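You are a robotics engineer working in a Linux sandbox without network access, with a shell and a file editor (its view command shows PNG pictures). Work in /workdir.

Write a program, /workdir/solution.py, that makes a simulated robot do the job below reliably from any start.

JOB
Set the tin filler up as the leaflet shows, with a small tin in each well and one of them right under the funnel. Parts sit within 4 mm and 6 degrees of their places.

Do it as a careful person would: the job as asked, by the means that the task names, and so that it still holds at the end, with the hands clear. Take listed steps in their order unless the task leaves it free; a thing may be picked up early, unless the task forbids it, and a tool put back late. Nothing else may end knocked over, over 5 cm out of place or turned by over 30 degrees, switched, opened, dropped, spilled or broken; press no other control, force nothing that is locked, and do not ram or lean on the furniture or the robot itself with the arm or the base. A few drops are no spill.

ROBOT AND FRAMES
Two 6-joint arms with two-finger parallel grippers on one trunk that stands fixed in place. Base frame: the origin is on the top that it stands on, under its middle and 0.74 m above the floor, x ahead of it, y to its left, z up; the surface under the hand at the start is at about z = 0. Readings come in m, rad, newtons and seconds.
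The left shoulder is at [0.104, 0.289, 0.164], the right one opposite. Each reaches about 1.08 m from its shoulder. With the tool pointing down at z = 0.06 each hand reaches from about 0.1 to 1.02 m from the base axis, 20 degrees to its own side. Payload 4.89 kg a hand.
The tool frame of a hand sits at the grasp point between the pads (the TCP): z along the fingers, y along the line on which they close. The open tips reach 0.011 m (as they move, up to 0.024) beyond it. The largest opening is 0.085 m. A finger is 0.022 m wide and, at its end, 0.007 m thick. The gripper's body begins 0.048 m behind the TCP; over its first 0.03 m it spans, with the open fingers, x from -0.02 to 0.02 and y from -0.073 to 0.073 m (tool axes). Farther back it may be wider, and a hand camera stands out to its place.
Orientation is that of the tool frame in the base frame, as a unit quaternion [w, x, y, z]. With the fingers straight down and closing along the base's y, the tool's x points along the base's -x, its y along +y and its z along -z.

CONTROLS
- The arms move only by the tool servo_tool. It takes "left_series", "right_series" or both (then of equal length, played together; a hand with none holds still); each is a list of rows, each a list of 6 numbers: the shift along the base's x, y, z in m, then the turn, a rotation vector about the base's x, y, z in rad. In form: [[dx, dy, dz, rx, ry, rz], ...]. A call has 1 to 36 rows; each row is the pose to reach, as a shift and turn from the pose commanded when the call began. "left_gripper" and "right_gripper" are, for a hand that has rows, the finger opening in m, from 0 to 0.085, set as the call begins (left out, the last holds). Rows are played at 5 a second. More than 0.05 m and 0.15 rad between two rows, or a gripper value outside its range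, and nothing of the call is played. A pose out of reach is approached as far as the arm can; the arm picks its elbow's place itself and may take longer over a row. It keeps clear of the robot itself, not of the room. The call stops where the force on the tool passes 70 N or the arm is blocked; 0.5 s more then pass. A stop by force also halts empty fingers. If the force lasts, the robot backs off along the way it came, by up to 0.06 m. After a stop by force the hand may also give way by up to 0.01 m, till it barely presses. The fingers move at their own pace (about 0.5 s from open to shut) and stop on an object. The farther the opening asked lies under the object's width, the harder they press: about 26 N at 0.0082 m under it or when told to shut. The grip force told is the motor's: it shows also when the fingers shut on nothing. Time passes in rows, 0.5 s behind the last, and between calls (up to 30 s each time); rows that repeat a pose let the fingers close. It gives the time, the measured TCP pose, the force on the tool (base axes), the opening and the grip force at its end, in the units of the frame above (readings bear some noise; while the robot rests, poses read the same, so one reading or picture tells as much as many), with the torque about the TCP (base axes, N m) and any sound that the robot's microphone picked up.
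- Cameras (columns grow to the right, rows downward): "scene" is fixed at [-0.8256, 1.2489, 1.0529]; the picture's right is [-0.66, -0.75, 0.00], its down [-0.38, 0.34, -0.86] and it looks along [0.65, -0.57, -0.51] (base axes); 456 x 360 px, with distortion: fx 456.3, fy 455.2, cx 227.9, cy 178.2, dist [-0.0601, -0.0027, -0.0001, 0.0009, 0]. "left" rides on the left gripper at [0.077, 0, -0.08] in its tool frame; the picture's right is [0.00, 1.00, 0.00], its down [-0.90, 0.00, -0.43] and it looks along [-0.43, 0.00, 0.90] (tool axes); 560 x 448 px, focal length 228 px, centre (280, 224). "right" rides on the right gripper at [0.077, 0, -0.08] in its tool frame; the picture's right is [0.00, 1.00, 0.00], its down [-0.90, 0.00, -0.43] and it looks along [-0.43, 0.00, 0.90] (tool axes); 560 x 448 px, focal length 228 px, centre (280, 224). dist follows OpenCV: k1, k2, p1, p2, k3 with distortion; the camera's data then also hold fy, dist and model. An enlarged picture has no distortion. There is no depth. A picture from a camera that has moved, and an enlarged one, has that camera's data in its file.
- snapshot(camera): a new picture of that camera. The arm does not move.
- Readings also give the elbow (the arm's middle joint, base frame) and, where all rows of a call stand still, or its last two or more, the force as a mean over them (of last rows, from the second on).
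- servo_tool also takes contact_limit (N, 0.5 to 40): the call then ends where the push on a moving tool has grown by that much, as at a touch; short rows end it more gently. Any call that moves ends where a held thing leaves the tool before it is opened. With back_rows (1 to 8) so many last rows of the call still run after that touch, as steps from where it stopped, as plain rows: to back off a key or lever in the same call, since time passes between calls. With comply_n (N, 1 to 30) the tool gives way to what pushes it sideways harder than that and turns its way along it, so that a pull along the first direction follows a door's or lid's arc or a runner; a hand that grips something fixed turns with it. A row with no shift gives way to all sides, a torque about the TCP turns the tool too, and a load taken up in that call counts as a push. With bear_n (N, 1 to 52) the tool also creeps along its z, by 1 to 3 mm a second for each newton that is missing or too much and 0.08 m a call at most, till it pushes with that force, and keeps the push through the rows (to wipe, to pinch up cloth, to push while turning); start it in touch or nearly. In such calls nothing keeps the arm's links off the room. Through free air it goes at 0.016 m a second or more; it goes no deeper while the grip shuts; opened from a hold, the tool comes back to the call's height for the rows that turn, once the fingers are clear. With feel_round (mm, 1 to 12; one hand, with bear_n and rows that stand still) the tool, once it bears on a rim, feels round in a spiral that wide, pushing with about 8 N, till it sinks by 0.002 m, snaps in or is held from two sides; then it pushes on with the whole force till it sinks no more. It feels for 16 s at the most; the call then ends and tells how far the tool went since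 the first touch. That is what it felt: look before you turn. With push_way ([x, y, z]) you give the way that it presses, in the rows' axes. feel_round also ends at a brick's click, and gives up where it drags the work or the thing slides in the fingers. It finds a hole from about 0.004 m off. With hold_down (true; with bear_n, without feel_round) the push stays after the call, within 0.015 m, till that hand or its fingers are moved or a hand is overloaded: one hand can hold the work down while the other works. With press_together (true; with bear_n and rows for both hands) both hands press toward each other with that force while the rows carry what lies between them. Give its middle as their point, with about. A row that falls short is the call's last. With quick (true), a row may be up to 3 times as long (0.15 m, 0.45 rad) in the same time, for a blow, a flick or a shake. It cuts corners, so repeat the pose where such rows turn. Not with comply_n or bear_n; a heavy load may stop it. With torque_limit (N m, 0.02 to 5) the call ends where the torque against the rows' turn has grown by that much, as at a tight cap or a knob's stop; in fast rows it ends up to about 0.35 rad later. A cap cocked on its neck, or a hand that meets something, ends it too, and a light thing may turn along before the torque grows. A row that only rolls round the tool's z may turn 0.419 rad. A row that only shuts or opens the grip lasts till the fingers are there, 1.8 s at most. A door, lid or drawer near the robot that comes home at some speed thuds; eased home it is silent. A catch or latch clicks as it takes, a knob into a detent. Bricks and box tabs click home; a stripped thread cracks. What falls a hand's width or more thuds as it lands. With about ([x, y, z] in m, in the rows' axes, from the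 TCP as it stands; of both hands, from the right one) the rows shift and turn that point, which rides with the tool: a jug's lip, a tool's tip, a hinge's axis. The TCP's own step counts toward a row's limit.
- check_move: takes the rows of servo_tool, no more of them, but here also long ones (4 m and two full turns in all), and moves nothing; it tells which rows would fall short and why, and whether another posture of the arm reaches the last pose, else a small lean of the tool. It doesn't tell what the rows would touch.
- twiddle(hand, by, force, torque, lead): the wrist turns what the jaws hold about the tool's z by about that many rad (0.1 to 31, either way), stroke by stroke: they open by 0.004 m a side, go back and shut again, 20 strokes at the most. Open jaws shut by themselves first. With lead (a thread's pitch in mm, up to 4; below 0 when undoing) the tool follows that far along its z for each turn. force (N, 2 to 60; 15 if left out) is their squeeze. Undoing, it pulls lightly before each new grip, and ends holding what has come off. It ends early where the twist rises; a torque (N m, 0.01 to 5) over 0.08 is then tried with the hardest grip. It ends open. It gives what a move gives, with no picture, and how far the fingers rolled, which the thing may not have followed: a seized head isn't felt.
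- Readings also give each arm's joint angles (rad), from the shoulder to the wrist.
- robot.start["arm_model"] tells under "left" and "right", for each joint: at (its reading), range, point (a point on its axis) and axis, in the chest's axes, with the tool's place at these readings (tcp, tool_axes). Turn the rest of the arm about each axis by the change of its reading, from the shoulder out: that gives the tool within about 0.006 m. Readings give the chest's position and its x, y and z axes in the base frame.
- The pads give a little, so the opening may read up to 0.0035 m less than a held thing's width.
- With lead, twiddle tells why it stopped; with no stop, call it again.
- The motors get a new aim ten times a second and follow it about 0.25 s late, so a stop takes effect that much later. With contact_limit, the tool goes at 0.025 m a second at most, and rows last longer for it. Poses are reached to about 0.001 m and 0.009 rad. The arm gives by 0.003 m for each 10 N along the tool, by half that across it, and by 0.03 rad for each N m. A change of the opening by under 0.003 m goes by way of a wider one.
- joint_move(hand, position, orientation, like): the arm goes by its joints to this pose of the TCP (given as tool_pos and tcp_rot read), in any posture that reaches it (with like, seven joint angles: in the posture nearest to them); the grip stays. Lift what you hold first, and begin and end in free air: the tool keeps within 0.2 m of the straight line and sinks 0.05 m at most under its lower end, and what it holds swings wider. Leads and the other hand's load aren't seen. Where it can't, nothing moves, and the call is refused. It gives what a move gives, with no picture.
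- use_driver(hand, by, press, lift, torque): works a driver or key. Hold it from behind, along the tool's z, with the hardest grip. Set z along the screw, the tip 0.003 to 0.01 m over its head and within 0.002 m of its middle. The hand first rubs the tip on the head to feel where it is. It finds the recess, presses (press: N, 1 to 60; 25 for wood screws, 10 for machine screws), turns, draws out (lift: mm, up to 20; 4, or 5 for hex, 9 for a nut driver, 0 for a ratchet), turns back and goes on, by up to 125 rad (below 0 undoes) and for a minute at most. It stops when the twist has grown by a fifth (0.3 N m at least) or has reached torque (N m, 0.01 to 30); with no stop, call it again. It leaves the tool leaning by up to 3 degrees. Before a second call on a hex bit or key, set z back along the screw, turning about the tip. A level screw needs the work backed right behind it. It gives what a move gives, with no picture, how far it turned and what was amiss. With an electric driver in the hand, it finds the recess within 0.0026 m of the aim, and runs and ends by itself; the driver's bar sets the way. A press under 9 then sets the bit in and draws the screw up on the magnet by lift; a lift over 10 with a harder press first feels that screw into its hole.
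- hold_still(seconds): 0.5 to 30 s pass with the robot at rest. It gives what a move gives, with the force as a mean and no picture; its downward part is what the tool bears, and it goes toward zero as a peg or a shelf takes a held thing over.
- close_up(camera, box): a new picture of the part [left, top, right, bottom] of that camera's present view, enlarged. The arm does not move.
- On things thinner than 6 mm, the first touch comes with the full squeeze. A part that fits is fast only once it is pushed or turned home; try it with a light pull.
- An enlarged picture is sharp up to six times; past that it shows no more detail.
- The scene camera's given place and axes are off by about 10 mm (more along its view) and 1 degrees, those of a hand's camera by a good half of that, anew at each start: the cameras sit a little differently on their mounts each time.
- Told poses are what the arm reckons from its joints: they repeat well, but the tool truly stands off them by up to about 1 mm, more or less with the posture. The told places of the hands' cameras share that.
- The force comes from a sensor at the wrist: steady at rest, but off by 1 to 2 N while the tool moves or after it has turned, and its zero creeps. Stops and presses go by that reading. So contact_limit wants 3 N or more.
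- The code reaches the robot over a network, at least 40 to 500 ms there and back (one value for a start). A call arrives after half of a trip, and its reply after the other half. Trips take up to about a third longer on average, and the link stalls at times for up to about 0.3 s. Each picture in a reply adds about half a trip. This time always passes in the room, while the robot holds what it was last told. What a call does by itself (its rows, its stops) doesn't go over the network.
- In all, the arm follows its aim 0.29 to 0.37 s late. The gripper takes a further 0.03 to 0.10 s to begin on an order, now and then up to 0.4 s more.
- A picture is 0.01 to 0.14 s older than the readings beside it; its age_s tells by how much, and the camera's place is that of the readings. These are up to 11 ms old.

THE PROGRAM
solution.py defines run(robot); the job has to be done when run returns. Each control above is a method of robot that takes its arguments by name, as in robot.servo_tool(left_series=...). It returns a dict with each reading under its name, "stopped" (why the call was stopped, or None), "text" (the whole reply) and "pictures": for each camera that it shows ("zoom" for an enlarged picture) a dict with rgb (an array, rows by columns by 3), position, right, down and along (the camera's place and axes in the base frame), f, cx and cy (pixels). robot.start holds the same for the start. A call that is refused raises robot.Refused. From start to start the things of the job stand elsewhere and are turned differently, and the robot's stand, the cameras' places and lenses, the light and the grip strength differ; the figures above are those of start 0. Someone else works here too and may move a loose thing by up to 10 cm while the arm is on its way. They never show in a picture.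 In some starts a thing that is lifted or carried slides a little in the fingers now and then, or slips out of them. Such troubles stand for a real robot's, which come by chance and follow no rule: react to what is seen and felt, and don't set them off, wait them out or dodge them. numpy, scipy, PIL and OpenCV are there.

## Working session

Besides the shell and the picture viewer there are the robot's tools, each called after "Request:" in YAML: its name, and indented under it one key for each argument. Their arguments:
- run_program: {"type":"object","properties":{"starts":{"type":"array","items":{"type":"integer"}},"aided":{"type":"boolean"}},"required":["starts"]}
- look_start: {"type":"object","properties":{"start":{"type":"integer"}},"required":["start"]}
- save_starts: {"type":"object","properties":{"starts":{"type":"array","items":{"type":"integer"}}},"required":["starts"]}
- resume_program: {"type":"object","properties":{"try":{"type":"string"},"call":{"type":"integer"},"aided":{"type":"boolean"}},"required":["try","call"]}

Start 0 reads:
t: 0.0
left_tool_pos: [0.6399, 0.4722, 0.3308]
left_tcp_rot: [0.0, 0.0, 1.0, 0.0]
left_wrist_force: [0.0, 0.0, 0.0]
left_wrist_torque: [0.0, 0.0, 0.0]
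left_width: 0.0853
left_grasp_force: 0.1
left_joint angles: [-0.323, 0.176, 0.0, 1.419, 1.595, 1.571, -0.321]
left_elbow: [0.1331, 0.4372, 0.5821]
right_tool_pos: [0.5514, -0.1038, 0.2549]
right_tcp_rot: [0.0, 0.0, 1.0, 0.0]
right_wrist_force: [0.0, 0.0, 0.0]
right_wrist_torque: [0.0, 0.0, 0.0]
right_width: 0.0853
right_grasp_force: 0.0
right_joint angles: [0.34, 0.202, 0.0, 1.581, 1.785, 1.571, 0.34]
right_elbow: [0.1379, -0.3849, 0.5799]
chest position: [0.0, -0.0, 0.1641]
chest axes: [[1.0, 0.0, 0.0], [0.0, 1.0, 0.0], [0.0, 0.0, 1.0]]
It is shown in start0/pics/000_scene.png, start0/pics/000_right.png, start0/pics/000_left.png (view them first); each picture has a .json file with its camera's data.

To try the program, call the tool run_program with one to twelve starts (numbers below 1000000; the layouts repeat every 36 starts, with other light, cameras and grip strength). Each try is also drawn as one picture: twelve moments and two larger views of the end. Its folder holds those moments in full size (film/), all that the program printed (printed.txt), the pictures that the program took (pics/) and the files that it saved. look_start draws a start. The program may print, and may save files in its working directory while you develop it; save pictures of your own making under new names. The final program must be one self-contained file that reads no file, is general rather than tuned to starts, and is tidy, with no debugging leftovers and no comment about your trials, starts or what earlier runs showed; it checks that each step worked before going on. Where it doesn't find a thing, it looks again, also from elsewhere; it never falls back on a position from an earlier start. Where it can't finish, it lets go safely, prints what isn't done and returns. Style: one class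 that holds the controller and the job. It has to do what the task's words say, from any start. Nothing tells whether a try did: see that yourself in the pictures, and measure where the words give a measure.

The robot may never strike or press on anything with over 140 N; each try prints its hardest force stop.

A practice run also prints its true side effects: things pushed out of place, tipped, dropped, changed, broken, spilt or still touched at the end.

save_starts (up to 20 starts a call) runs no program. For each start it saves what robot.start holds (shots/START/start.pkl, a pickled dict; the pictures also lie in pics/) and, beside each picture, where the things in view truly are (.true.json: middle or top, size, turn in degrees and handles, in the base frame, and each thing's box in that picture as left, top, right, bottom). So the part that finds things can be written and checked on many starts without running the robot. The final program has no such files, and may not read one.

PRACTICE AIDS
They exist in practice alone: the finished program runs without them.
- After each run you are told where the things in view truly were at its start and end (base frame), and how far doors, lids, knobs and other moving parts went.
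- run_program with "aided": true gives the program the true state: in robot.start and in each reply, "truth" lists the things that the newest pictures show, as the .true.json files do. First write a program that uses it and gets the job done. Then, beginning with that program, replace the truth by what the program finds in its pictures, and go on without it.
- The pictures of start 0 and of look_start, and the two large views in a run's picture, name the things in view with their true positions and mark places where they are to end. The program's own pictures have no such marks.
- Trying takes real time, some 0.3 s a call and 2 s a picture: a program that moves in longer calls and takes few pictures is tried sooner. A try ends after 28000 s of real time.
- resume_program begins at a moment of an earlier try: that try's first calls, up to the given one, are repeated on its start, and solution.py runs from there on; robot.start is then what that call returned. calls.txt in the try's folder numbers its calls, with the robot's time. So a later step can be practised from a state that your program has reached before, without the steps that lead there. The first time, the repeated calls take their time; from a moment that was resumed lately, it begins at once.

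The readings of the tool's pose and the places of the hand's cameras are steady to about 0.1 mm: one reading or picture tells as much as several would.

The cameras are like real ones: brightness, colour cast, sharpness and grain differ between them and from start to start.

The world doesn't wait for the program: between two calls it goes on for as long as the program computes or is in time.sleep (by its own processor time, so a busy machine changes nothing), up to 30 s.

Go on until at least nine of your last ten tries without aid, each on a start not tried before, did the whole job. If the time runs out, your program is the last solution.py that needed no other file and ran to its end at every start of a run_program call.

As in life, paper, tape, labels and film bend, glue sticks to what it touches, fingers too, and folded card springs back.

```bash
cd /workdir; ls -laR . | head -50; cat start0/pics/*.json; nproc; free -g
```

```text
.:
total 16
drwxr-xr-x  4 agent agent 4096 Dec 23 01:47 .
drwxr-xr-x 22 root  root  4096 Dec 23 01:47 ..
drwxr-xr-x  2 agent agent 4096 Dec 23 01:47 pics
drwxr-xr-x  3 agent agent 4096 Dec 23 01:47 start0

./pics:
total 8
drwxr-xr-x 2 agent agent 4096 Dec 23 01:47 .
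drwxr-xr-x 4 agent agent 4096 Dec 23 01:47 ..

./start0:
total 12
drwxr-xr-x 3 agent agent 4096 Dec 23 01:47 .
drwxr-xr-x 4 agent agent 4096 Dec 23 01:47 ..
drwxr-xr-x 2 agent agent 4096 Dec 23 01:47 pics

./start0/pics:
total 884
drwxr-xr-x 2 agent agent   4096 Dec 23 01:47 .
drwxr-xr-x 3 agent agent   4096 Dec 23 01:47 ..
-rw-r--r-- 1 agent agent    196 Jan  1  1970 000_left.json
-rw-r--r-- 1 agent agent 254212 Jan  1  1970 000_left.png
-rw-r--r-- 1 agent agent    193 Jan  1  1970 000_right.json
-rw-r--r-- 1 agent agent 363836 Jan  1  1970 000_right.png
-rw-r--r-- 1 agent agent    279 Jan  1  1970 000_scene.json
-rw-r--r-- 1 agent agent 259511 Jan  1  1970 000_scene.png
{"position": [0.5629, 0.4731, 0.4101], "right": [0.0002, 1.0, -0.0011], "down": [0.9032, 0.0002, 0.4294], "along": [0.4294, -0.0011, -0.9032], "f": 227.6, "cx": 280.0, "cy": 224.0, "age_s": 0.036}{"position": [0.4739, -0.1039, 0.335], "right": [0.0002, 1.0, -0.0005], "down": [0.9034, 0.0, 0.4288], "along": [0.4288, -0.0006, -0.9034], "f": 227.6, "cx": 280.0, "cy": 224.0, "age_s": 0.034}{"position": [-0.8256, 1.2489, 1.0529], "right": [-0.6631, -0.7486, 0.0], "down": [-0.3786, 0.3354, -0.8626], "along": [0.6457, -0.572, -0.5058], "f": 456.3, "cx": 227.9, "cy": 178.2, "fy": 455.2, "dist": [-0.0601, -0.0027, -0.0001, 0.0009, 0], "model": "radial", "age_s": 0.052}2
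               total        used        free      shared  buff/cache   available
Mem:               3           0           3           0           0           3
Swap:              0           0           0
```

View /workdir/start0/pics/000_scene.png

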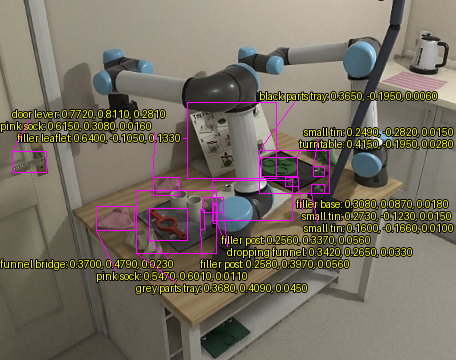

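View /workdir/start0/pics/000_right.png

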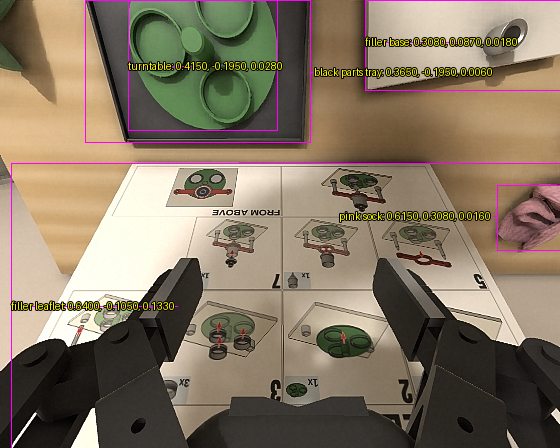

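View /workdir/start0/pics/000_left.png

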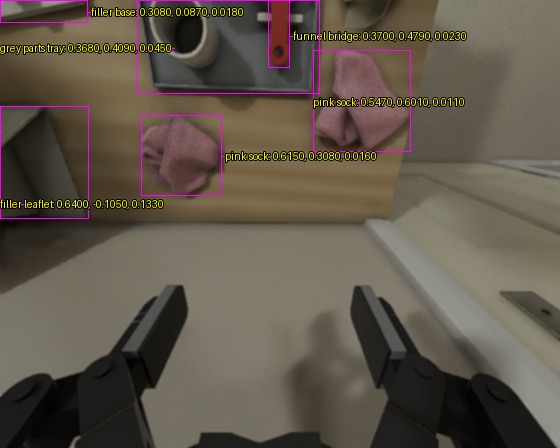

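Request:
save_starts:
  starts: [0,1,2,3,4,5,6,7,8,9,10,11,12,13,14,15,16,17,18,19]

```text
shots/0: start.pkl, pics/000_scene.true.json, pics/000_right.true.json, pics/000_left.true.json
shots/1: start.pkl, pics/000_scene.true.json, pics/000_right.true.json, pics/000_left.true.json
shots/2: start.pkl, pics/000_scene.true.json, pics/000_right.true.json, pics/000_left.true.json
shots/3: start.pkl, pics/000_scene.true.json, pics/000_right.true.json, pics/000_left.true.json
shots/4: start.pkl, pics/000_scene.true.json, pics/000_right.true.json, pics/000_left.true.json
shots/5: start.pkl, pics/000_scene.true.json, pics/000_right.true.json, pics/000_left.true.json
shots/6: start.pkl, pics/000_scene.true.json, pics/000_right.true.json, pics/000_left.true.json
shots/7: start.pkl, pics/000_scene.true.json, pics/000_right.true.json, pics/000_left.true.json
shots/8: start.pkl, pics/000_scene.true.json, pics/000_right.true.json, pics/000_left.true.json
shots/9: start.pkl, pics/000_scene.true.json, pics/000_right.true.json, pics/000_left.true.json
shots/10: start.pkl, pics/000_scene.true.json, pics/000_right.true.json, pics/000_left.true.json
shots/11: start.pkl, pics/000_scene.true.json, pics/000_right.true.json, pics/000_left.true.json
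shots/12: start.pkl, pics/000_scene.true.json, pics/000_right.true.json, pics/000_left.true.json
shots/13: start.pkl, pics/000_scene.true.json, pics/000_right.true.json, pics/000_left.true.json
shots/14: start.pkl, pics/000_scene.true.json, pics/000_right.true.json, pics/000_left.true.json
shots/15: start.pkl, pics/000_scene.true.json, pics/000_right.true.json, pics/000_left.true.json
shots/16: start.pkl, pics/000_scene.true.json, pics/000_right.true.json, pics/000_left.true.json
shots/17: start.pkl, pics/000_scene.true.json, pics/000_right.true.json, pics/000_left.true.json
shots/18: start.pkl, pics/000_scene.true.json, pics/000_right.true.json, pics/000_left.true.json
shots/19: start.pkl, pics/000_scene.true.json, pics/000_right.true.json, pics/000_left.true.json
```

```bash
cd /workdir; ls -R shots | head -30; cat shots/0/pics/*true.json; python3 -c "
import pickle
d=pickle.load(open('shots/0/start.pkl','rb'))
for k,v in d.items():
    if k!='pictures': print(k,v)
"
```

```text
shots:
0
1
10
11
12
13
14
15
16
17
18
19
2
3
4
5
6
7
8
9

shots/0:
pics
start.pkl

shots/0/pics:
000_left.json
000_left.png
000_left.true.json
{"time_s": 0.0, "things": [{"name": "filler base", "centre": [0.308, 0.087, 0.018], "size": [0.26, 0.22, 0.036], "yaw": 9.0, "tilt": 0, "foot_top_z": [0.0, 0.036], "box": [0, 0, 87, 22]}, {"name": "turntable", "centre": [0.415, -0.195, 0.028], "size": [0.17, 0.167, 0.046], "yaw": -65.0, "tilt": 0, "foot_top_z": [0.005, 0.051]}, {"name": "small tin", "centre": [0.273, -0.123, 0.015], "size": [0.052, 0.052, 0.02], "yaw": -90.0, "tilt": 0, "foot_top_z": [0.005, 0.025]}, {"name": "small tin", "centre": [0.16, -0.166, 0.01], "size": [0.052, 0.052, 0.02], "yaw": 175.0, "tilt": 0, "foot_top_z": [0.0, 0.02]}, {"name": "small tin", "centre": [0.249, -0.282, 0.015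], "size": [0.052, 0.052, 0.02], "yaw": -148.0, "tilt": 0, "foot_top_z": [0.005, 0.025]}, {"name": "filler post", "centre": [0.258, 0.397, 0.056], "size": [0.016, 0.016, 0.101], "yaw": -91.0, "tilt": 0, "foot_top_z": [0.005, 0.106]}, {"name": "filler post", "centre": [0.256, 0.337, 0.056], "size": [0.016, 0.016, 0.101], "yaw": -91.0, "tilt": 0, "foot_top_z": [0.005, 0.106]}, {"name": "funnel bridge", "centre": [0.37, 0.479, 0.023], "size": [0.238, 0.076, 0.012], "yaw": -2.0, "tilt": 0, "foot_top_z": [0.017, 0.029], "box": [268, 0, 289, 67]}, {"name": "dropping funnel", "centre": [0.342, 0.265, 0.033], "size": [0.065, 0.065, 0.105], "yaw": 110.0, "tilt": 96, "foot_top_z": [-0.005, 0.071]}, {"name": "filler leaflet", "centre": [0.64, -0.105, 0.133], "size": [0.42, 0.193, 0.265], "yaw": -90.0, "tilt": 0, "foot_top_z": [0.0, 0.265], "box": [0, 106, 88, 218]}, {"name": "black parts tray", "centre": [0.365, -0.195, 0.006], "size": [0.24, 0.3, 0.012], "yaw": -90.0, "tilt": 0, "foot_top_z": [0.0, 0.012]}, {"name": "pink sock", "centre": [0.547, 0.601, 0.011], "corners": [[0.469, 0.563, 0.003], [0.578, 0.531, 0.018], [0.604, 0.624, 0.013], [0.546, 0.681, 0.014]], "top_z": 0.034, "own_corners": [[0.469, 0.563, 0.003], [0.573, 0.598, 0.019], [0.566, 0.584, 0.002], [0.55, 0.603, 0.001]], "lies_open": 0.45, "neck": [0.549, 0.682, 0.005], "box": [313, 50, 410, 151]}, {"name": "pink sock", "centre": [0.615, 0.308, 0.016], "corners": [[0.554, 0.317, 0.016], [0.656, 0.251, 0.002], [0.685, 0.303, 0.008], [0.605, 0.38, 0.004]], "top_z": 0.056, "own_corners": [[0.684, 0.298, 0.01], [0.577, 0.288, 0.049], [0.658, 0.307, 0.002], [0.659, 0.252, 0.009]], "lies_open": 0.4, "neck": [0.611, 0.352, 0.001], "box": [141, 115, 221, 195]}, {"name": "door lever", "centre": [0.772, 0.811, 0.281], "handles":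 [[0.694, 0.842, 0.282]], "moves": "turns", "axis": [-1.0, 0.0, 0.0], "pivot": [0.752, 0.772, 0.28], "now": -0.0, "shut_open": [0.0, 40.0]}, {"name": "grey parts tray", "centre": [0.368, 0.409, 0.045], "size": [0.24, 0.3, 0.09], "yaw": -91.0, "tilt": 0, "foot_top_z": [0.0, 0.09], "box": [137, 0, 319, 93]}]}{"time_s": 0.0, "things": [{"name": "filler base", "centre": [0.308, 0.087, 0.018], "size": [0.26, 0.22, 0.036], "yaw": 9.0, "tilt": 0, "foot_top_z": [0.0, 0.036], "box": [365, 0, 560, 90]}, {"name": "turntable", "centre": [0.415, -0.195, 0.028], "size": [0.17, 0.167, 0.046], "yaw": -65.0, "tilt": 0, "foot_top_z": [0.005, 0.051], "box": [128, 0, 277, 130]}, {"name": "small tin", "centre": [0.273, -0.123, 0.015], "size": [0.052, 0.052, 0.02], "yaw": -90.0, "tilt": 0, "foot_top_z": [0.005, 0.025]}, {"name": "small tin", "centre": [0.16, -0.166, 0.01], "size": [0.052, 0.052, 0.02], "yaw": 175.0, "tilt": 0, "foot_top_z": [0.0, 0.02]}, {"name": "small tin", "centre": [0.249, -0.282, 0.015], "size": [0.052, 0.052, 0.02], "yaw": -148.0, "tilt": 0, "foot_top_z": [0.005, 0.025]}, {"name": "filler post", "centre": [0.258, 0.397, 0.056], "size": [0.016, 0.016, 0.101], "yaw": -91.0, "tilt": 0, "foot_top_z": [0.005, 0.106]}, {"name": "filler post", "centre": [0.256, 0.337, 0.056], "size": [0.016, 0.016, 0.101], "yaw": -91.0, "tilt": 0, "foot_top_z": [0.005, 0.106]}, {"name": "funnel bridge", "centre": [0.37, 0.479, 0.023], "size": [0.238, 0.076, 0.012], "yaw": -2.0, "tilt": 0, "foot_top_z": [0.017, 0.029]}, {"name": "dropping funnel", "centre": [0.342, 0.265, 0.033], "size": [0.065, 0.065, 0.105], "yaw": 110.0, "tilt": 96, "foot_top_z": [-0.005, 0.071]}, {"name": "filler leaflet", "centre": [0.64, -0.105, 0.133], "size": [0.42, 0.193, 0.265], "yaw": -90.0, "tilt": 0, "foot_top_z":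 [0.0, 0.265], "box": [11, 163, 560, 448]}, {"name": "black parts tray", "centre": [0.365, -0.195, 0.006], "size": [0.24, 0.3, 0.012], "yaw": -90.0, "tilt": 0, "foot_top_z": [0.0, 0.012], "box": [85, 0, 310, 142]}, {"name": "pink sock", "centre": [0.547, 0.601, 0.011], "corners": [[0.469, 0.563, 0.003], [0.578, 0.531, 0.018], [0.604, 0.624, 0.013], [0.546, 0.681, 0.014]], "top_z": 0.034, "own_corners": [[0.469, 0.563, 0.003], [0.573, 0.598, 0.019], [0.566, 0.584, 0.002], [0.55, 0.603, 0.001]], "lies_open": 0.45, "neck": [0.549, 0.682, 0.005]}, {"name": "pink sock", "centre": [0.615, 0.308, 0.016], "corners": [[0.554, 0.317, 0.016], [0.656, 0.251, 0.002], [0.685, 0.303, 0.008], [0.605, 0.38, 0.004]], "top_z": 0.056, "own_corners": [[0.684, 0.298, 0.01], [0.577, 0.288, 0.049], [0.658, 0.307, 0.002], [0.659, 0.252, 0.009]], "lies_open": 0.4, "neck": [0.611, 0.352, 0.001], "box": [497, 185, 560, 250]}, {"name": "door lever", "centre": [0.772, 0.811, 0.281], "handles": [[0.694, 0.842, 0.282]], "moves": "turns", "axis": [-1.0, 0.0, 0.0], "pivot": [0.752, 0.772, 0.28], "now": -0.0, "shut_open": [0.0, 40.0]}, {"name": "grey parts tray", "centre": [0.368, 0.409, 0.045], "size": [0.24, 0.3, 0.09], "yaw": -91.0, "tilt": 0, "foot_top_z": [0.0, 0.09]}]}{"time_s": 0.0, "things": [{"name": "filler base", "centre": [0.308, 0.087, 0.018], "size": [0.26, 0.22, 0.036], "yaw": 9.0, "tilt": 0, "foot_top_z": [0.0, 0.036], "box": [212, 180, 292, 220]}, {"name": "turntable", "centre": [0.415, -0.195, 0.028], "size": [0.17, 0.167, 0.046], "yaw": -65.0, "tilt": 0, "foot_top_z": [0.005, 0.051], "box": [261, 157, 297, 176]}, {"name": "small tin", "centre": [0.273, -0.123, 0.015], "size": [0.052, 0.052, 0.02], "yaw": -90.0, "tilt": 0, "foot_top_z": [0.005, 0.025], "box": [285, 177, 298, 186]}, {"name":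 "small tin", "centre": [0.16, -0.166, 0.01], "size": [0.052, 0.052, 0.02], "yaw": 175.0, "tilt": 0, "foot_top_z": [0.0, 0.02], "box": [311, 184, 324, 193]}, {"name": "small tin", "centre": [0.249, -0.282, 0.015], "size": [0.052, 0.052, 0.02], "yaw": -148.0, "tilt": 0, "foot_top_z": [0.005, 0.025], "box": [313, 166, 324, 176]}, {"name": "filler post", "centre": [0.258, 0.397, 0.056], "size": [0.016, 0.016, 0.101], "yaw": -91.0, "tilt": 0, "foot_top_z": [0.005, 0.106], "box": [200, 209, 204, 229]}, {"name": "filler post", "centre": [0.256, 0.337, 0.056], "size": [0.016, 0.016, 0.101], "yaw": -91.0, "tilt": 0, "foot_top_z": [0.005, 0.106], "box": [213, 203, 217, 223]}, {"name": "funnel bridge", "centre": [0.37, 0.479, 0.023], "size": [0.238, 0.076, 0.012], "yaw": -2.0, "tilt": 0, "foot_top_z": [0.017, 0.029], "box": [149, 208, 187, 240]}, {"name": "dropping funnel", "centre": [0.342, 0.265, 0.033], "size": [0.065, 0.065, 0.105], "yaw": 110.0, "tilt": 96, "foot_top_z": [-0.005, 0.071], "box": [203, 197, 223, 212]}, {"name": "filler leaflet", "centre": [0.64, -0.105, 0.133], "size": [0.42, 0.193, 0.265], "yaw": -90.0, "tilt": 0, "foot_top_z": [0.0, 0.265], "box": [187, 102, 276, 178]}, {"name": "black parts tray", "centre": [0.365, -0.195, 0.006], "size": [0.24, 0.3, 0.012], "yaw": -90.0, "tilt": 0, "foot_top_z": [0.0, 0.012], "box": [259, 150, 329, 193]}, {"name": "pink sock", "centre": [0.547, 0.601, 0.011], "corners": [[0.469, 0.563, 0.003], [0.578, 0.531, 0.018], [0.604, 0.624, 0.013], [0.546, 0.681, 0.014]], "top_z": 0.034, "own_corners": [[0.469, 0.563, 0.003], [0.573, 0.598, 0.019], [0.566, 0.584, 0.002], [0.55, 0.603, 0.001]], "lies_open": 0.45, "neck": [0.549, 0.682, 0.005], "box": [96, 206, 134, 230]}, {"name": "pink sock", "centre": [0.615, 0.308, 0.016], "corners":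 [[0.554, 0.317, 0.016], [0.656, 0.251, 0.002], [0.685, 0.303, 0.008], [0.605, 0.38, 0.004]], "top_z": 0.056, "own_corners": [[0.684, 0.298, 0.01], [0.577, 0.288, 0.049], [0.658, 0.307, 0.002], [0.659, 0.252, 0.009]], "lies_open": 0.4, "neck": [0.611, 0.352, 0.001], "box": [153, 177, 179, 195]}, {"name": "door lever", "centre": [0.772, 0.811, 0.281], "handles": [[0.694, 0.842, 0.282]], "moves": "turns", "axis": [-1.0, 0.0, 0.0], "pivot": [0.752, 0.772, 0.28], "now": -0.0, "shut_open": [0.0, 40.0], "box": [12, 151, 46, 172]}, {"name": "grey parts tray", "centre": [0.368, 0.409, 0.045], "size": [0.24, 0.3, 0.09], "yaw": -91.0, "tilt": 0, "foot_top_z": [0.0, 0.09], "box": [136, 190, 216, 253]}]}stopped None
text t: 0.0
left_tool_pos: [0.6399, 0.4722, 0.3308]
left_tcp_rot: [0.0, 0.0, 1.0, 0.0]
left_wrist_force: [0.0, 0.0, 0.0]
left_wrist_torque: [0.0, 0.0, 0.0]
left_width: 0.0853
left_grasp_force: 0.1
left_joint angles: [-0.323, 0.176, 0.0, 1.419, 1.595, 1.571, -0.321]
left_elbow: [0.1331, 0.4372, 0.5821]
right_tool_pos: [0.5514, -0.1038, 0.2549]
right_tcp_rot: [0.0, 0.0, 1.0, 0.0]
right_wrist_force: [0.0, 0.0, 0.0]
right_wrist_torque: [0.0, 0.0, 0.0]
right_width: 0.0853
right_grasp_force: 0.0
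right_joint angles: [0.34, 0.202, 0.0, 1.581, 1.785, 1.571, 0.34]
right_elbow: [0.1379, -0.3849, 0.5799]
chest position: [0.0, -0.0, 0.1641]
chest axes: [[1.0, 0.0, 0.0], [0.0, 1.0, 0.0], [0.0, 0.0, 1.0]]
t 0.0
left_tool_pos [0.6399, 0.4722, 0.3308]
left_tcp_rot [0.0, 0.0, 1.0, 0.0]
left_wrist_force [0.0, 0.0, 0.0]
left_wrist_torque [0.0, 0.0, 0.0]
left_width 0.0853
left_grasp_force 0.1
left_joint angles [-0.323, 0.176, 0.0, 1.419, 1.595, 1.571, -0.321]
left_elbow [0.1331, 0.4372, 0.5821]
right_tool_pos [0.5514, -0.1038, 0.2549]
right_tcp_rot [0.0, 0.0, 1.0, 0.0]
right_wrist_force [0.0, 0.0, 0.0]
right_wrist_torque [0.0, 0.0, 0.0]
right_width 0.0853
right_grasp_force 0.0
right_joint angles [0.34, 0.202, 0.0, 1.581, 1.785, 1.571, 0.34]
right_elbow [0.1379, -0.3849, 0.5799]
chest position [0.0, -0.0, 0.1641]
chest axes [[1.0, 0.0, 0.0], [0.0, 1.0, 0.0], [0.0, 0.0, 1.0]]
arm_model {'left': {'at': [-0.32219, 0.1768, 0.0, 1.41895, 1.5961, 1.57027, -0.32184], 'range': [[-2.96706, 2.96706], [-1.65806, 1.95477], [0.0, 0.0], [0.03491, 2.86234], [-1.15192, 4.76475], [-2.96706, 2.96706], [-3.05433, 3.05433]], 'point': [[0.06, 0.42, 0.0], [0.1037, 0.2891, 0.0], [0.1037, 0.2891, 0.0], [0.1331, 0.437, 0.4184], [0.5048, 0.5611, 0.4087], [0.545, 0.4406, 0.4087], [0.6399, 0.4722, 0.3087]], 'axis': [[0.0, 0.0, -1.0], [-0.3166, 0.9486, 0.0], [0.0, 0.0, 0.0], [-0.3166, 0.9486, 0.0], [0.3166, -0.9486, 0.0], [0.9486, 0.3166, 0.0003], [-0.0005, 0.0004, 1.0]], 'slides': [False, False, False, False, False, False, False], 'tcp': [0.64, 0.4722, 0.1666], 'tool_axes': [[-1.0, -0.0003, -0.0005], [-0.0003, 1.0, -0.0005], [0.0005, -0.0004, -1.0]]}, 'right': {'at': [0.34051, 0.20316, 0.0, 1.58179, 1.78512, 1.57097, 0.34051], 'range': [[-2.96706, 2.96706], [-1.65806, 1.95477], [0.0, 0.0], [0.03491, 2.86234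], [-1.15192, 4.76475], [-2.96706, 2.96706], [-3.05433, 3.05433]], 'point': [[0.06, -0.42, 0.0], [0.0139, -0.2899, 0.0], [0.0139, -0.2899, 0.0], [0.1385, -0.3848, 0.4163], [0.4995, -0.2568, 0.333], [0.4571, -0.1371, 0.333], [0.5514, -0.1037, 0.233]], 'axis': [[0.0, 0.0, 1.0], [-0.3339, 0.9426, 0.0], [0.0, 0.0, 0.0], [-0.3339, 0.9426, 0.0], [0.3339, -0.9426, 0.0], [-0.9426, -0.3339, -0.0001], [0.0002, 0.0, -1.0]], 'slides': [False, False, False, False, False, False, False], 'tcp': [0.5514, -0.1038, 0.091], 'tool_axes': [[-1.0, 0.0, -0.0002], [0.0, 1.0, 0.0], [0.0002, 0.0, -1.0]]}}
```

Request:
save_starts:
  starts: [20,21,22,23,24,25,26,27,28,29,30,31,32,33,34,35]

```text
shots/20: start.pkl, pics/000_scene.true.json, pics/000_right.true.json, pics/000_left.true.json
shots/21: start.pkl, pics/000_scene.true.json, pics/000_right.true.json, pics/000_left.true.json
shots/22: start.pkl, pics/000_scene.true.json, pics/000_right.true.json, pics/000_left.true.json
shots/23: start.pkl, pics/000_scene.true.json, pics/000_right.true.json, pics/000_left.true.json
shots/24: start.pkl, pics/000_scene.true.json, pics/000_right.true.json, pics/000_left.true.json
shots/25: start.pkl, pics/000_scene.true.json, pics/000_right.true.json, pics/000_left.true.json
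shots/26: start.pkl, pics/000_scene.true.json, pics/000_right.true.json, pics/000_left.true.json
shots/27: start.pkl, pics/000_scene.true.json, pics/000_right.true.json, pics/000_left.true.json
shots/28: start.pkl, pics/000_scene.true.json, pics/000_right.true.json, pics/000_left.true.json
shots/29: start.pkl, pics/000_scene.true.json, pics/000_right.true.json, pics/000_left.true.json
shots/30: start.pkl, pics/000_scene.true.json, pics/000_right.true.json, pics/000_left.true.json
shots/31: start.pkl, pics/000_scene.true.json, pics/000_right.true.json, pics/000_left.true.json
shots/32: start.pkl, pics/000_scene.true.json, pics/000_right.true.json, pics/000_left.true.json
shots/33: start.pkl, pics/000_scene.true.json, pics/000_right.true.json, pics/000_left.true.json
shots/34: start.pkl, pics/000_scene.true.json, pics/000_right.true.json, pics/000_left.true.json
shots/35: start.pkl, pics/000_scene.true.json, pics/000_right.true.json, pics/000_left.true.json
```

```bash
cd /workdir; cat > ls_truth.py <<'E'
import json,pickle,sys
for s in range(36):
    t=json.load(open(f'shots/{s}/pics/000_scene.true.json'))['things']
    d=pickle.load(open(f'shots/{s}/start.pkl','rb'))
    print('---',s,d['left_tool_pos'],d['right_tool_pos'],d['chest position'], d['arm_model']['left']['point'][0])
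    for x in t:
        if 'size' in x: print('  ',x['name'],x['centre'],x['size'] if s<3 or x['name'] not in ('small tin','filler post','turntable','filler base','funnel bridge','dropping funnel','filler leaflet') else '',x['yaw'],x['tilt'],x['foot_top_z'][0])
        else: print('  ',x['name'],x['centre'])
E
python3 ls_truth.py | head -130
```

```text
--- 0 [0.6399, 0.4722, 0.3308] [0.5514, -0.1038, 0.2549] [0.0, -0.0, 0.1641] [0.06, 0.42, 0.0]
   filler base [0.308, 0.087, 0.018] [0.26, 0.22, 0.036] 9.0 0 0.0
   turntable [0.415, -0.195, 0.028] [0.17, 0.167, 0.046] -65.0 0 0.005
   small tin [0.273, -0.123, 0.015] [0.052, 0.052, 0.02] -90.0 0 0.005
   small tin [0.16, -0.166, 0.01] [0.052, 0.052, 0.02] 175.0 0 0.0
   small tin [0.249, -0.282, 0.015] [0.052, 0.052, 0.02] -148.0 0 0.005
   filler post [0.258, 0.397, 0.056] [0.016, 0.016, 0.101] -91.0 0 0.005
   filler post [0.256, 0.337, 0.056] [0.016, 0.016, 0.101] -91.0 0 0.005
   funnel bridge [0.37, 0.479, 0.023] [0.238, 0.076, 0.012] -2.0 0 0.017
   dropping funnel [0.342, 0.265, 0.033] [0.065, 0.065, 0.105] 110.0 96 -0.005
   filler leaflet [0.64, -0.105, 0.133] [0.42, 0.193, 0.265] -90.0 0 0.0
   black parts tray [0.365, -0.195, 0.006] [0.24, 0.3, 0.012] -90.0 0 0.0
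   pink sock [0.547, 0.601, 0.011]
   pink sock [0.615, 0.308, 0.016]
   door lever [0.772, 0.811, 0.281]
   grey parts tray [0.368, 0.409, 0.045] [0.24, 0.3, 0.09] -91.0 0 0.0
--- 1 [0.5566, 0.4352, 0.3425] [0.6024, -0.1226, 0.2481] [0.0002, -0.0001, 0.1639] [0.06, 0.42, 0.0]
   filler base [0.355, 0.095, 0.018] [0.26, 0.22, 0.036] -90.0 0 0.0
   turntable [0.417, -0.219, 0.028] [0.17, 0.167, 0.046] -70.0 0 0.005
   small tin [0.133, -0.053, 0.01] [0.052, 0.052, 0.02] 115.0 0 0.0
   small tin [0.276, -0.206, 0.015] [0.052, 0.052, 0.02] -95.0 0 0.005
   small tin [0.128, -0.251, 0.01] [0.052, 0.052, 0.02] 87.0 0 0.0
   filler post [0.264, 0.402, 0.056] [0.016, 0.016, 0.101] -95.0 0 0.005
   filler post [0.259, 0.342, 0.056] [0.016, 0.016, 0.101] -95.0 0 0.005
   funnel bridge [0.345, 0.483, 0.023] [0.238, 0.076, 0.012] -8.0 0 0.017
   dropping funnel [0.494, 0.287, 0.058] [0.065, 0.065, 0.105] -97.0 0 0.005
   filler leaflet [0.64, -0.105, 0.133] [0.42, 0.193, 0.265] -90.0 0 0.0
   black parts tray [0.368, -0.214, 0.006] [0.24, 0.3, 0.012] -95.0 0 0.0
   pink sock [0.615, 0.308, 0.016]
   pink sock [0.547, 0.601, 0.011]
   grey parts tray [0.375, 0.407, 0.045] [0.24, 0.3, 0.09] -95.0 0 0.0
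   cream muslin [0.33, 0.604, 0.017]
--- 2 [0.5589, 0.4117, 0.275] [0.5406, -0.1494, 0.2792] [0.0, 0.0001, 0.1641] [0.06, 0.42, 0.0]
   filler base [0.366, 0.045, 0.018] [0.26, 0.22, 0.036] -90.0 0 0.0
   turntable [0.415, -0.245, 0.028] [0.17, 0.167, 0.046] -65.0 0 0.005
   small tin [0.175, -0.105, 0.01] [0.052, 0.052, 0.02] 28.0 0 0.0
   small tin [0.097, -0.199, 0.01] [0.052, 0.052, 0.02] -123.0 0 0.0
   small tin [0.248, -0.305, 0.015] [0.052, 0.052, 0.02] -14.0 0 0.005
   filler post [0.249, 0.327, 0.056] [0.016, 0.016, 0.101] -85.0 0 0.005
   filler post [0.255, 0.267, 0.056] [0.016, 0.016, 0.101] -85.0 0 0.005
   funnel bridge [0.179, 0.259, 0.012] [0.238, 0.076, 0.012] 89.0 9 -0.002
   dropping funnel [0.452, 0.311, 0.06] [0.065, 0.065, 0.105] -85.0 0 0.007
   plunger [0.321, 0.257, 0.034] [0.058, 0.058, 0.115] -126.0 90 0.001
   filler leaflet [0.645, -0.154, 0.133] [0.42, 0.193, 0.265] -89.0 0 0.0
   pink sock [0.547, 0.551, 0.011]
   pink sock [0.615, 0.258, 0.016]
   grey parts tray [0.357, 0.352, 0.045] [0.24, 0.3, 0.09] -85.0 0 0.0
   black parts tray [0.365, -0.245, 0.006] [0.24, 0.3, 0.012] -90.0 0 0.0
   cream muslin [0.33, 0.554, 0.017]
--- 3 [0.5865, 0.1661, 0.2782] [0.5767, -0.2726, 0.2695] [-0.0002, -0.0, 0.164] [0.06, 0.42, 0.0]
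   filler base [0.319, -0.013, 0.018]  -94.0 0 0.0
   turntable [0.415, -0.295, 0.028]  -65.0 0 0.005
   small tin [0.128, -0.21, 0.01]  46.0 0 0.0
   small tin [0.16, -0.338, 0.01]  109.0 0 0.0
   small tin [0.273, -0.367, 0.015]  -90.0 0 0.005
   filler post [0.276, 0.279, 0.056]  -88.0 0 0.005
   filler post [0.279, 0.219, 0.056]  -88.0 0 0.005
   funnel bridge [0.383, 0.368, 0.023]  2.0 0 0.017
   dropping funnel [0.427, 0.197, 0.058]  -107.0 0 0.005
   filler leaflet [0.645, -0.23, 0.133]  -90.0 0 0.0
   pink sock [0.615, 0.208, 0.016]
   black parts tray [0.365, -0.295, 0.006] [0.24, 0.3, 0.012] -90.0 0 0.0
   grey parts tray [0.386, 0.298, 0.045] [0.24, 0.3, 0.09] -88.0 0 0.0
   green face cloth [0.329, -0.525, 0.031]
   pink sock [0.547, 0.501, 0.011]
--- 4 [0.4346, 0.4118, 0.3254] [0.5571, -0.0683, 0.3398] [0.0002, -0.0, 0.164] [0.06, 0.42, 0.0]
   filler base [0.33, 0.08, 0.018]  -94.0 0 0.0
   turntable [0.425, -0.223, 0.028]  165.0 0 0.005
   small tin [0.125, -0.061, 0.01]  -54.0 0 0.0
   small tin [0.07, -0.21, 0.01]  3.0 0 0.0
   small tin [0.273, -0.267, 0.015]  -90.0 0 0.005
   filler post [0.27, 0.382, 0.056]  -85.0 0 0.005
   filler post [0.275, 0.322, 0.056]  -85.0 0 0.005
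   funnel bridge [0.372, 0.477, 0.023]  5.0 0 0.017
   dropping funnel [0.472, 0.366, 0.06]  -85.0 0 0.007
   plunger [0.036, 0.137, 0.029] [0.058, 0.058, 0.115] -147.0 90 0.0
   filler leaflet [0.64, -0.105, 0.133]  -90.0 0 0.0
   grey parts tray [0.378, 0.407, 0.045] [0.24, 0.3, 0.09] -85.0 0 0.0
   pink sock [0.615, 0.308, 0.016]
   cream muslin [0.33, 0.604, 0.017]
   pink sock [0.547, 0.601, 0.011]
   black parts tray [0.365, -0.195, 0.006] [0.24, 0.3, 0.012] -90.0 0 0.0
--- 5 [0.6412, 0.4042, 0.2602] [0.5568, -0.0695, 0.2569] [-0.0001, -0.0002, 0.164] [0.06, 0.42, 0.0]
   filler base [0.382, 0.098, 0.018]  -94.0 0 0.0
   turntable [0.405, -0.21, 0.028]  -59.0 0 0.005
   small tin [0.256, -0.154, 0.015]  -84.0 0 0.005
   small tin [0.264, -0.225, 0.015]  -84.0 0 0.005
   small tin [0.271, -0.297, 0.015]  -84.0 0 0.005
   filler post [0.254, 0.314, 0.056]  -89.0 0 0.005
   funnel bridge [0.428, 0.486, 0.02]  -176.0 5 0.011
   dropping funnel [0.453, 0.344, 0.06]  -89.0 0 0.007
   plunger [0.195, 0.152, 0.029] [0.058, 0.058, 0.115] 162.0 90 0.0
   filler leaflet [0.64, -0.04, 0.133]  -90.0 0 0.0
   pink sock [0.615, 0.308, 0.016]
   pink sock [0.547, 0.601, 0.011]
   black parts tray [0.355, -0.216, 0.006] [0.24, 0.3, 0.012] -84.0 0 0.0
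   grey parts tray [0.362, 0.392, 0.045] [0.24, 0.3, 0.09] -89.0 0 0.0
   cream muslin [0.33, 0.604, 0.017]
--- 6 [0.5205, 0.3311, 0.3116] [0.5573, -0.0656, 0.2476] [-0.0, -0.0001, 0.1638] [0.06, 0.42, 0.0]
   filler base [0.324, 0.066, 0.018]  175.0 0 0.0
   turntable [0.365, -0.245, 0.028]  -65.0 0 0.005
   small tin [0.116, -0.067, 0.01]  -51.0 0 0.0
   small tin [0.223, -0.317, 0.015]  -90.0 0 0.005
   filler post [0.207, 0.335, 0.056]  -92.0 0 0.005
   filler post [0.205, 0.276, 0.056]  -92.0 0 0.005
   funnel bridge [0.319, 0.417, 0.023]  -2.0 0 0.017
   dropping funnel [0.406, 0.295, 0.06]  -92.0 0 0.007
   plunger [0.301, 0.298, 0.065] [0.058, 0.058, 0.115] -92.0 0 0.007
   filler leaflet [0.59, -0.155, 0.133]  -90.0 0 0.0
   pink sock [0.565, 0.258, 0.016]
   grey parts tray [0.317, 0.347, 0.045] [0.24, 0.3, 0.09] -92.0 0 0.0
   pink sock [0.497, 0.551, 0.011]
   black parts tray [0.315, -0.245, 0.006] [0.24, 0.3, 0.012] -90.0 0 0.0
   cream muslin [0.28, 0.554, 0.017]
--- 7 [0.6392, 0.1016, 0.2602] [0.5189, -0.42, 0.2688] [-0.0001, -0.0, 0.1642] [0.06, 0.42, 0.0]
   filler base [0.265, -0.049, 0.018]  -166.0 0 0.0
   turntable [0.365, -0.345, 0.028]  -65.0 0 0.005
   small tin [0.104, -0.247, 0.01]  2.0 0 0.0
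   small tin [0.223, -0.417, 0.015]  -90.0 0 0.005
   filler post [0.224, 0.175, 0.056]  -94.0 0 0.005
   funnel bridge [0.343, 0.313, 0.023]  -4.0 0 0.017
   dropping funnel [0.425, 0.188, 0.06]  -94.0 0 0.007
   plunger [0.32, 0.194, 0.065] [0.058, 0.058, 0.115] -94.0 0 0.007
   filler leaflet [0.59, -0.255, 0.133]  -90.0 0 0.0
   pink sock [0.565, 0.159, 0.016]
   black parts tray [0.315, -0.345, 0.006] [0.24, 0.3, 0.012] -90.0 0 0.0
   green face cloth [0.28, -0.575, 0.031]
   grey parts tray [0.338, 0.243, 0.045] [0.24, 0.3, 0.09] -94.0 0 0.0
--- 8 [0.4935, 0.3514, 0.2949] [0.5463, -0.1284, 0.3155] [0.0001, -0.0, 0.1641] [0.06, 0.42, 0.0]
   filler base [0.322, 0.055, 0.018]  -84.0 0 0.0Traceback (most recent call last):
  File "/workdir/ls_truth.py", line 7, in <module>
    if 'size' in x: print('  ',x['name'],x['centre'],x['size'] if s<3 or x['name'] not in ('small tin','filler post','turntable','filler base','funnel bridge','dropping funnel','filler leaflet') else '',x['yaw'],x['tilt'],x['foot_top_z'][0])
                    ~~~~~^^^^^^^^^^^^^^^^^^^^^^^^^^^^^^^^^^^^^^^^^^^^^^^^^^^^^^^^^^^^^^^^^^^^^^^^^^^^^^^^^^^^^^^^^^^^^^^^^^^^^^^^^^^^^^^^^^^^^^^^^^^^^^^^^^^^^^^^^^^^^^^^^^^^^^^^^^^^^^^^^^^^^^^^^^^^^^^^^^^^^^^^^^^^^^^^^^^^^^^^^^^^^^^^^^^^^^^^
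BrokenPipeError: [Errno 32] Broken pipe
```

```bash
cd /workdir; cat > ls_truth.py <<'E'
import json,pickle,sys
ab={'filler base':'B','turntable':'T','small tin':'t','filler post':'p','funnel bridge':'br','dropping funnel':'F','plunger':'PL','filler leaflet':'L'}
others={}
for s in range(36):
    t=json.load(open(f'shots/{s}/pics/000_scene.true.json'))['things']
    o=[]
    for x in t:
        n=x['name']
        if n in ab:
            c=x['centre']
            o.append(f"{ab[n]}({c[0]*100:.0f},{c[1]*100:.0f},{c[2]*1000:.0f}"+(f" y{x['yaw']:.0f}" if ab[n] in('B','br') else '')+(f" T{x['tilt']}" if x['tilt'] else '')+")")
        else: others.setdefault(n,[]).append(s)
    print(s,' '.join(o))
print(others)
E
python3 ls_truth.py
```

```text
0 B(31,9,18 y9) T(42,-20,28) t(27,-12,15) t(16,-17,10) t(25,-28,15) p(26,40,56) p(26,34,56) br(37,48,23 y-2) F(34,26,33 T96) L(64,-10,133)
1 B(36,10,18 y-90) T(42,-22,28) t(13,-5,10) t(28,-21,15) t(13,-25,10) p(26,40,56) p(26,34,56) br(34,48,23 y-8) F(49,29,58) L(64,-10,133)
2 B(37,4,18 y-90) T(42,-24,28) t(18,-10,10) t(10,-20,10) t(25,-30,15) p(25,33,56) p(26,27,56) br(18,26,12 y89 T9) F(45,31,60) PL(32,26,34 T90) L(64,-15,133)
3 B(32,-1,18 y-94) T(42,-30,28) t(13,-21,10) t(16,-34,10) t(27,-37,15) p(28,28,56) p(28,22,56) br(38,37,23 y2) F(43,20,58) L(64,-23,133)
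4 B(33,8,18 y-94) T(42,-22,28) t(12,-6,10) t(7,-21,10) t(27,-27,15) p(27,38,56) p(28,32,56) br(37,48,23 y5) F(47,37,60) PL(4,14,29 T90) L(64,-10,133)
5 B(38,10,18 y-94) T(40,-21,28) t(26,-15,15) t(26,-22,15) t(27,-30,15) p(25,31,56) br(43,49,20 y-176 T5) F(45,34,60) PL(20,15,29 T90) L(64,-4,133)
6 B(32,7,18 y175) T(36,-24,28) t(12,-7,10) t(22,-32,15) p(21,34,56) p(20,28,56) br(32,42,23 y-2) F(41,30,60) PL(30,30,65) L(59,-16,133)
7 B(26,-5,18 y-166) T(36,-34,28) t(10,-25,10) t(22,-42,15) p(22,18,56) br(34,31,23 y-4) F(42,19,60) PL(32,19,65) L(59,-26,133)
8 B(32,6,18 y-84) T(36,-24,28) t(20,-16,15) t(22,-24,15) t(3,-28,10) p(22,33,56) p(22,27,56) br(32,42,23 y4) F(42,31,60) PL(13,3,29 T90) L(59,-16,133)
9 B(38,-2,18 y171) T(42,-30,28) t(27,-22,15) t(9,-22,10) t(25,-30,15) p(26,27,56) br(26,39,20 y-179 T3) F(46,23,60) PL(8,20,29 T90) L(64,-20,133)
10 B(37,5,18 y-91) T(38,-23,28) t(24,-15,15) t(15,-18,10) t(23,-30,15) p(28,33,56) p(27,27,56) br(49,40,21 y-18 T4) F(39,21,34 T75) PL(16,21,29 T90) L(60,-27,133)
11 B(34,8,18 y-85) T(42,-20,28) t(14,-14,10) t(27,-20,15) t(27,-27,15) p(25,38,56) p(25,32,56) br(25,46,21 y-9 T4) F(40,25,30 T72) PL(31,31,34 T90) L(64,-10,133)
12 B(26,10,18 y-19) T(42,-20,28) t(14,-10,10) t(12,-24,10) t(27,-27,15) p(26,38,56) p(26,32,56) br(37,47,23 y1) F(57,20,53) PL(36,35,65) L(64,-10,133)
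13 B(40,9,18 y-95) T(42,-20,28) t(18,-5,10) t(27,-20,15) t(14,-23,10) p(25,40,56) p(25,34,56) br(37,47,23 y-5) F(50,29,58) PL(14,27,29 T90) L(64,-10,133)
14 B(32,-2,18 y-89) T(42,-30,28) t(12,-25,10) t(27,-37,15) p(28,28,56) p(28,22,56) br(37,36,23 y-4) F(51,16,29 T73) L(65,-23,133)
15 B(35,10,18 y89) T(42,-18,28) t(28,-11,15) t(15,-9,10) t(12,-24,10) p(26,37,56) p(26,31,56) br(36,46,23 y0) F(56,37,27 T64) PL(35,34,65) L(64,-10,133)
16 B(41,1,18 y-92) T(42,-28,28) t(27,-28,15) br(38,37,23 y0) F(39,17,34 T77) PL(16,28,29 T90) L(64,-20,133)
17 B(36,10,18 y-93) T(41,-21,28) t(19,-4,10) t(27,-22,15) t(11,-28,10) p(26,38,56) p(26,32,56) br(30,47,18 y-177 T10) F(46,36,60) L(64,-10,133)
18 B(23,10,18 y-159) T(42,-20,28) t(27,-12,15) t(16,-13,10) t(17,-22,10) p(26,37,56) p(26,31,56) br(36,46,23 y0) F(51,29,58) PL(44,10,29 T90) L(64,-10,133)
19 B(26,11,18 y177) T(42,-20,28) t(27,-12,15) t(12,-10,10) t(9,-24,10) p(29,38,56) p(29,32,56) br(29,47,21 y-164 T4) F(49,35,60) PL(48,21,29 T90) L(64,-10,133)
20 B(21,8,18 y-5) T(41,-21,28) t(27,-12,15) t(27,-27,15) p(26,37,56) p(26,31,56) br(36,46,23 y0) F(46,25,53) PL(30,31,24 T72) L(64,-8,133)
21 B(36,9,18 y-86) T(42,-20,28) t(18,1,10) p(28,39,56) p(28,33,56) br(39,48,23 y2) F(48,36,60) PL(18,26,40 T123) L(65,-10,133)
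22 B(39,-3,18 y-179) T(43,-34,28) t(15,-20,10) t(17,-30,10) p(28,28,56) p(28,22,56) br(39,36,23 y-2) F(48,15,53) PL(37,24,65) L(64,-20,133)
23 B(40,-1,18 y-91) T(42,-30,28) t(17,-18,10) t(27,-30,15) p(26,27,56) p(26,21,56) br(36,36,23 y0) F(50,18,58) PL(16,28,29 T90) L(65,-22,133)
24 B(30,-3,18 y174) T(42,-33,28) t(25,-33,15) t(27,-40,15) p(28,27,56) p(28,21,56) br(34,37,21 y176 T5) F(44,13,29 T72) PL(8,26,29 T90) L(65,-22,133)
25 B(29,12,18 y87) T(42,-24,28) t(28,-22,15) t(27,-29,15) p(26,38,56) p(26,32,56) br(38,46,23 y-2) F(51,28,58) PL(48,17,29 T90) L(64,-10,133)
26 B(28,0,18 y-98) T(43,-29,28) t(30,-32,15) t(18,-35,10) p(26,27,56) p(26,21,56) br(41,32,20 y12 T13) F(55,5,53) L(64,-22,133)
27 B(36,10,18 y-90) T(42,-20,28) t(16,-16,10) t(27,-20,15) p(25,40,56) p(25,34,56) br(36,48,23 y-3) F(45,36,60) PL(15,7,29 T90) L(64,-10,133)
28 B(34,-8,18 y-1) T(36,-34,28) t(14,-20,10) t(9,-29,10) t(22,-42,15) p(21,17,56) br(32,32,23 y-1) F(41,20,60) PL(8,25,29 T90) L(59,-26,133)
29 B(34,9,18 y-94) T(42,-20,28) t(16,-5,10) t(18,-14,10) t(27,-27,15) p(25,38,56) p(25,32,56) br(28,48,21 y0 T4) F(51,24,30 T74) PL(34,34,65) L(64,-10,133)
30 B(33,1,18 y-175) T(42,-30,28) t(28,-23,15) t(19,-21,10) t(27,-37,15) p(28,28,56) p(28,22,56) br(40,36,23 y-1) F(48,24,60) PL(17,28,29 T90) L(64,-29,133)
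31 B(38,6,18 y-87) T(42,-24,28) t(12,-22,10) t(27,-31,15) p(26,32,56) p(26,26,56) br(36,40,23 y0) F(46,28,60) L(64,-16,133)
32 B(35,-2,18 y-94) T(42,-30,28) t(16,-18,10) t(11,-27,10) t(27,-37,15) p(27,29,56) p(26,23,56) br(38,37,23 y-3) F(46,24,60) PL(36,25,65) L(65,-22,133)
33 B(36,8,18 y-87) T(40,-22,28) t(18,-4,10) t(26,-23,15) t(26,-30,15) p(26,37,56) p(26,31,56) br(19,40,12 y-86 T9) F(46,33,60) PL(33,48,34 T90) L(63,-14,133)
34 B(36,10,18 y-90) T(42,-20,28) t(27,-20,15) t(15,-22,10) p(27,39,56) p(27,33,56) br(39,46,23 y-6) F(47,34,60) PL(15,28,29 T90) L(64,-10,133)
35 B(30,-0,18 y-10) T(42,-30,28) t(27,-22,15) p(28,30,56) p(28,24,56) br(36,39,23 y175) F(48,26,60) PL(5,15,29 T90) L(64,-20,133)
{'black parts tray': [0, 1, 2, 3, 4, 5, 6, 7, 8, 9, 11, 12, 13, 14, 15, 16, 17, 18, 19, 20, 21, 22, 23, 24, 25, 26, 27, 28, 29, 30, 31, 32, 33, 34, 35], 'pink sock': [0, 0, 1, 1, 2, 2, 3, 3, 4, 4, 5, 5, 6, 6, 7, 8, 8, 9, 9, 10, 10, 11, 11, 12, 13, 13, 14, 14, 15, 15, 16, 16, 17, 17, 18, 18, 19, 19, 20, 20, 21, 21, 22, 23, 23, 24, 24, 25, 25, 26, 26, 27, 27, 28, 29, 29, 30, 31, 31, 32, 32, 33, 33, 35, 35], 'door lever': [0, 9, 10, 16, 17, 25, 29], 'grey parts tray': [0, 1, 2, 3, 4, 5, 6, 7, 8, 9, 10, 11, 12, 13, 14, 15, 16, 17, 18, 19, 20, 21, 22, 23, 24, 25, 26, 27, 28, 29, 30, 31, 32, 33, 35], 'cream muslin': [1, 2, 4, 5, 6, 8, 10, 11, 13, 15, 17, 18, 19, 21, 25, 27, 33, 34, 35], 'green face cloth': [3, 7, 9, 14, 22, 23, 24, 26, 28, 32, 35]}
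```

```bash
cd /workdir; mkdir -p v; cat > mont.py <<'E'
import sys,pickle,numpy as np
from PIL import Image
def mont(ims,cols,out,scale=1):
    ims=[Image.fromarray(i) if isinstance(i,np.ndarray) else (Image.open(i).convert('RGB') if isinstance(i,str) else i) for i in ims]
    w=max(i.width for i in ims);h=max(i.height for i in ims)
    rows=(len(ims)+cols-1)//cols
    M=Image.new('RGB',(w*cols,h*rows))
    for k,i in enumerate(ims): M.paste(i,((k%cols)*w,(k//cols)*h))
    if scale!=1: M=M.resize((int(M.width*scale),int(M.height*scale)),Image.LANCZOS)
    M.save(out)
if __name__=='__main__':
    mont(sys.argv[4:],int(sys.argv[2]),sys.argv[1],float(sys.argv[3]))
E
python3 -c "
from mont import *
mont([pickle.load(open(f'shots/{s}/start.pkl','rb'))['pictures']['scene']['rgb'] for s in range(12)],4,'v/a.png')
"; python3 -c "import cv2,scipy,numpy,sys;print(cv2.__version__,scipy.__version__,numpy.__version__,sys.version)"; pip list 2>/dev/null
```

```text
4.12.0 1.16.1 2.3.5 3.13.15 (main, Aug  5 2026, 12:25:43) [GCC 15.3.0]
```

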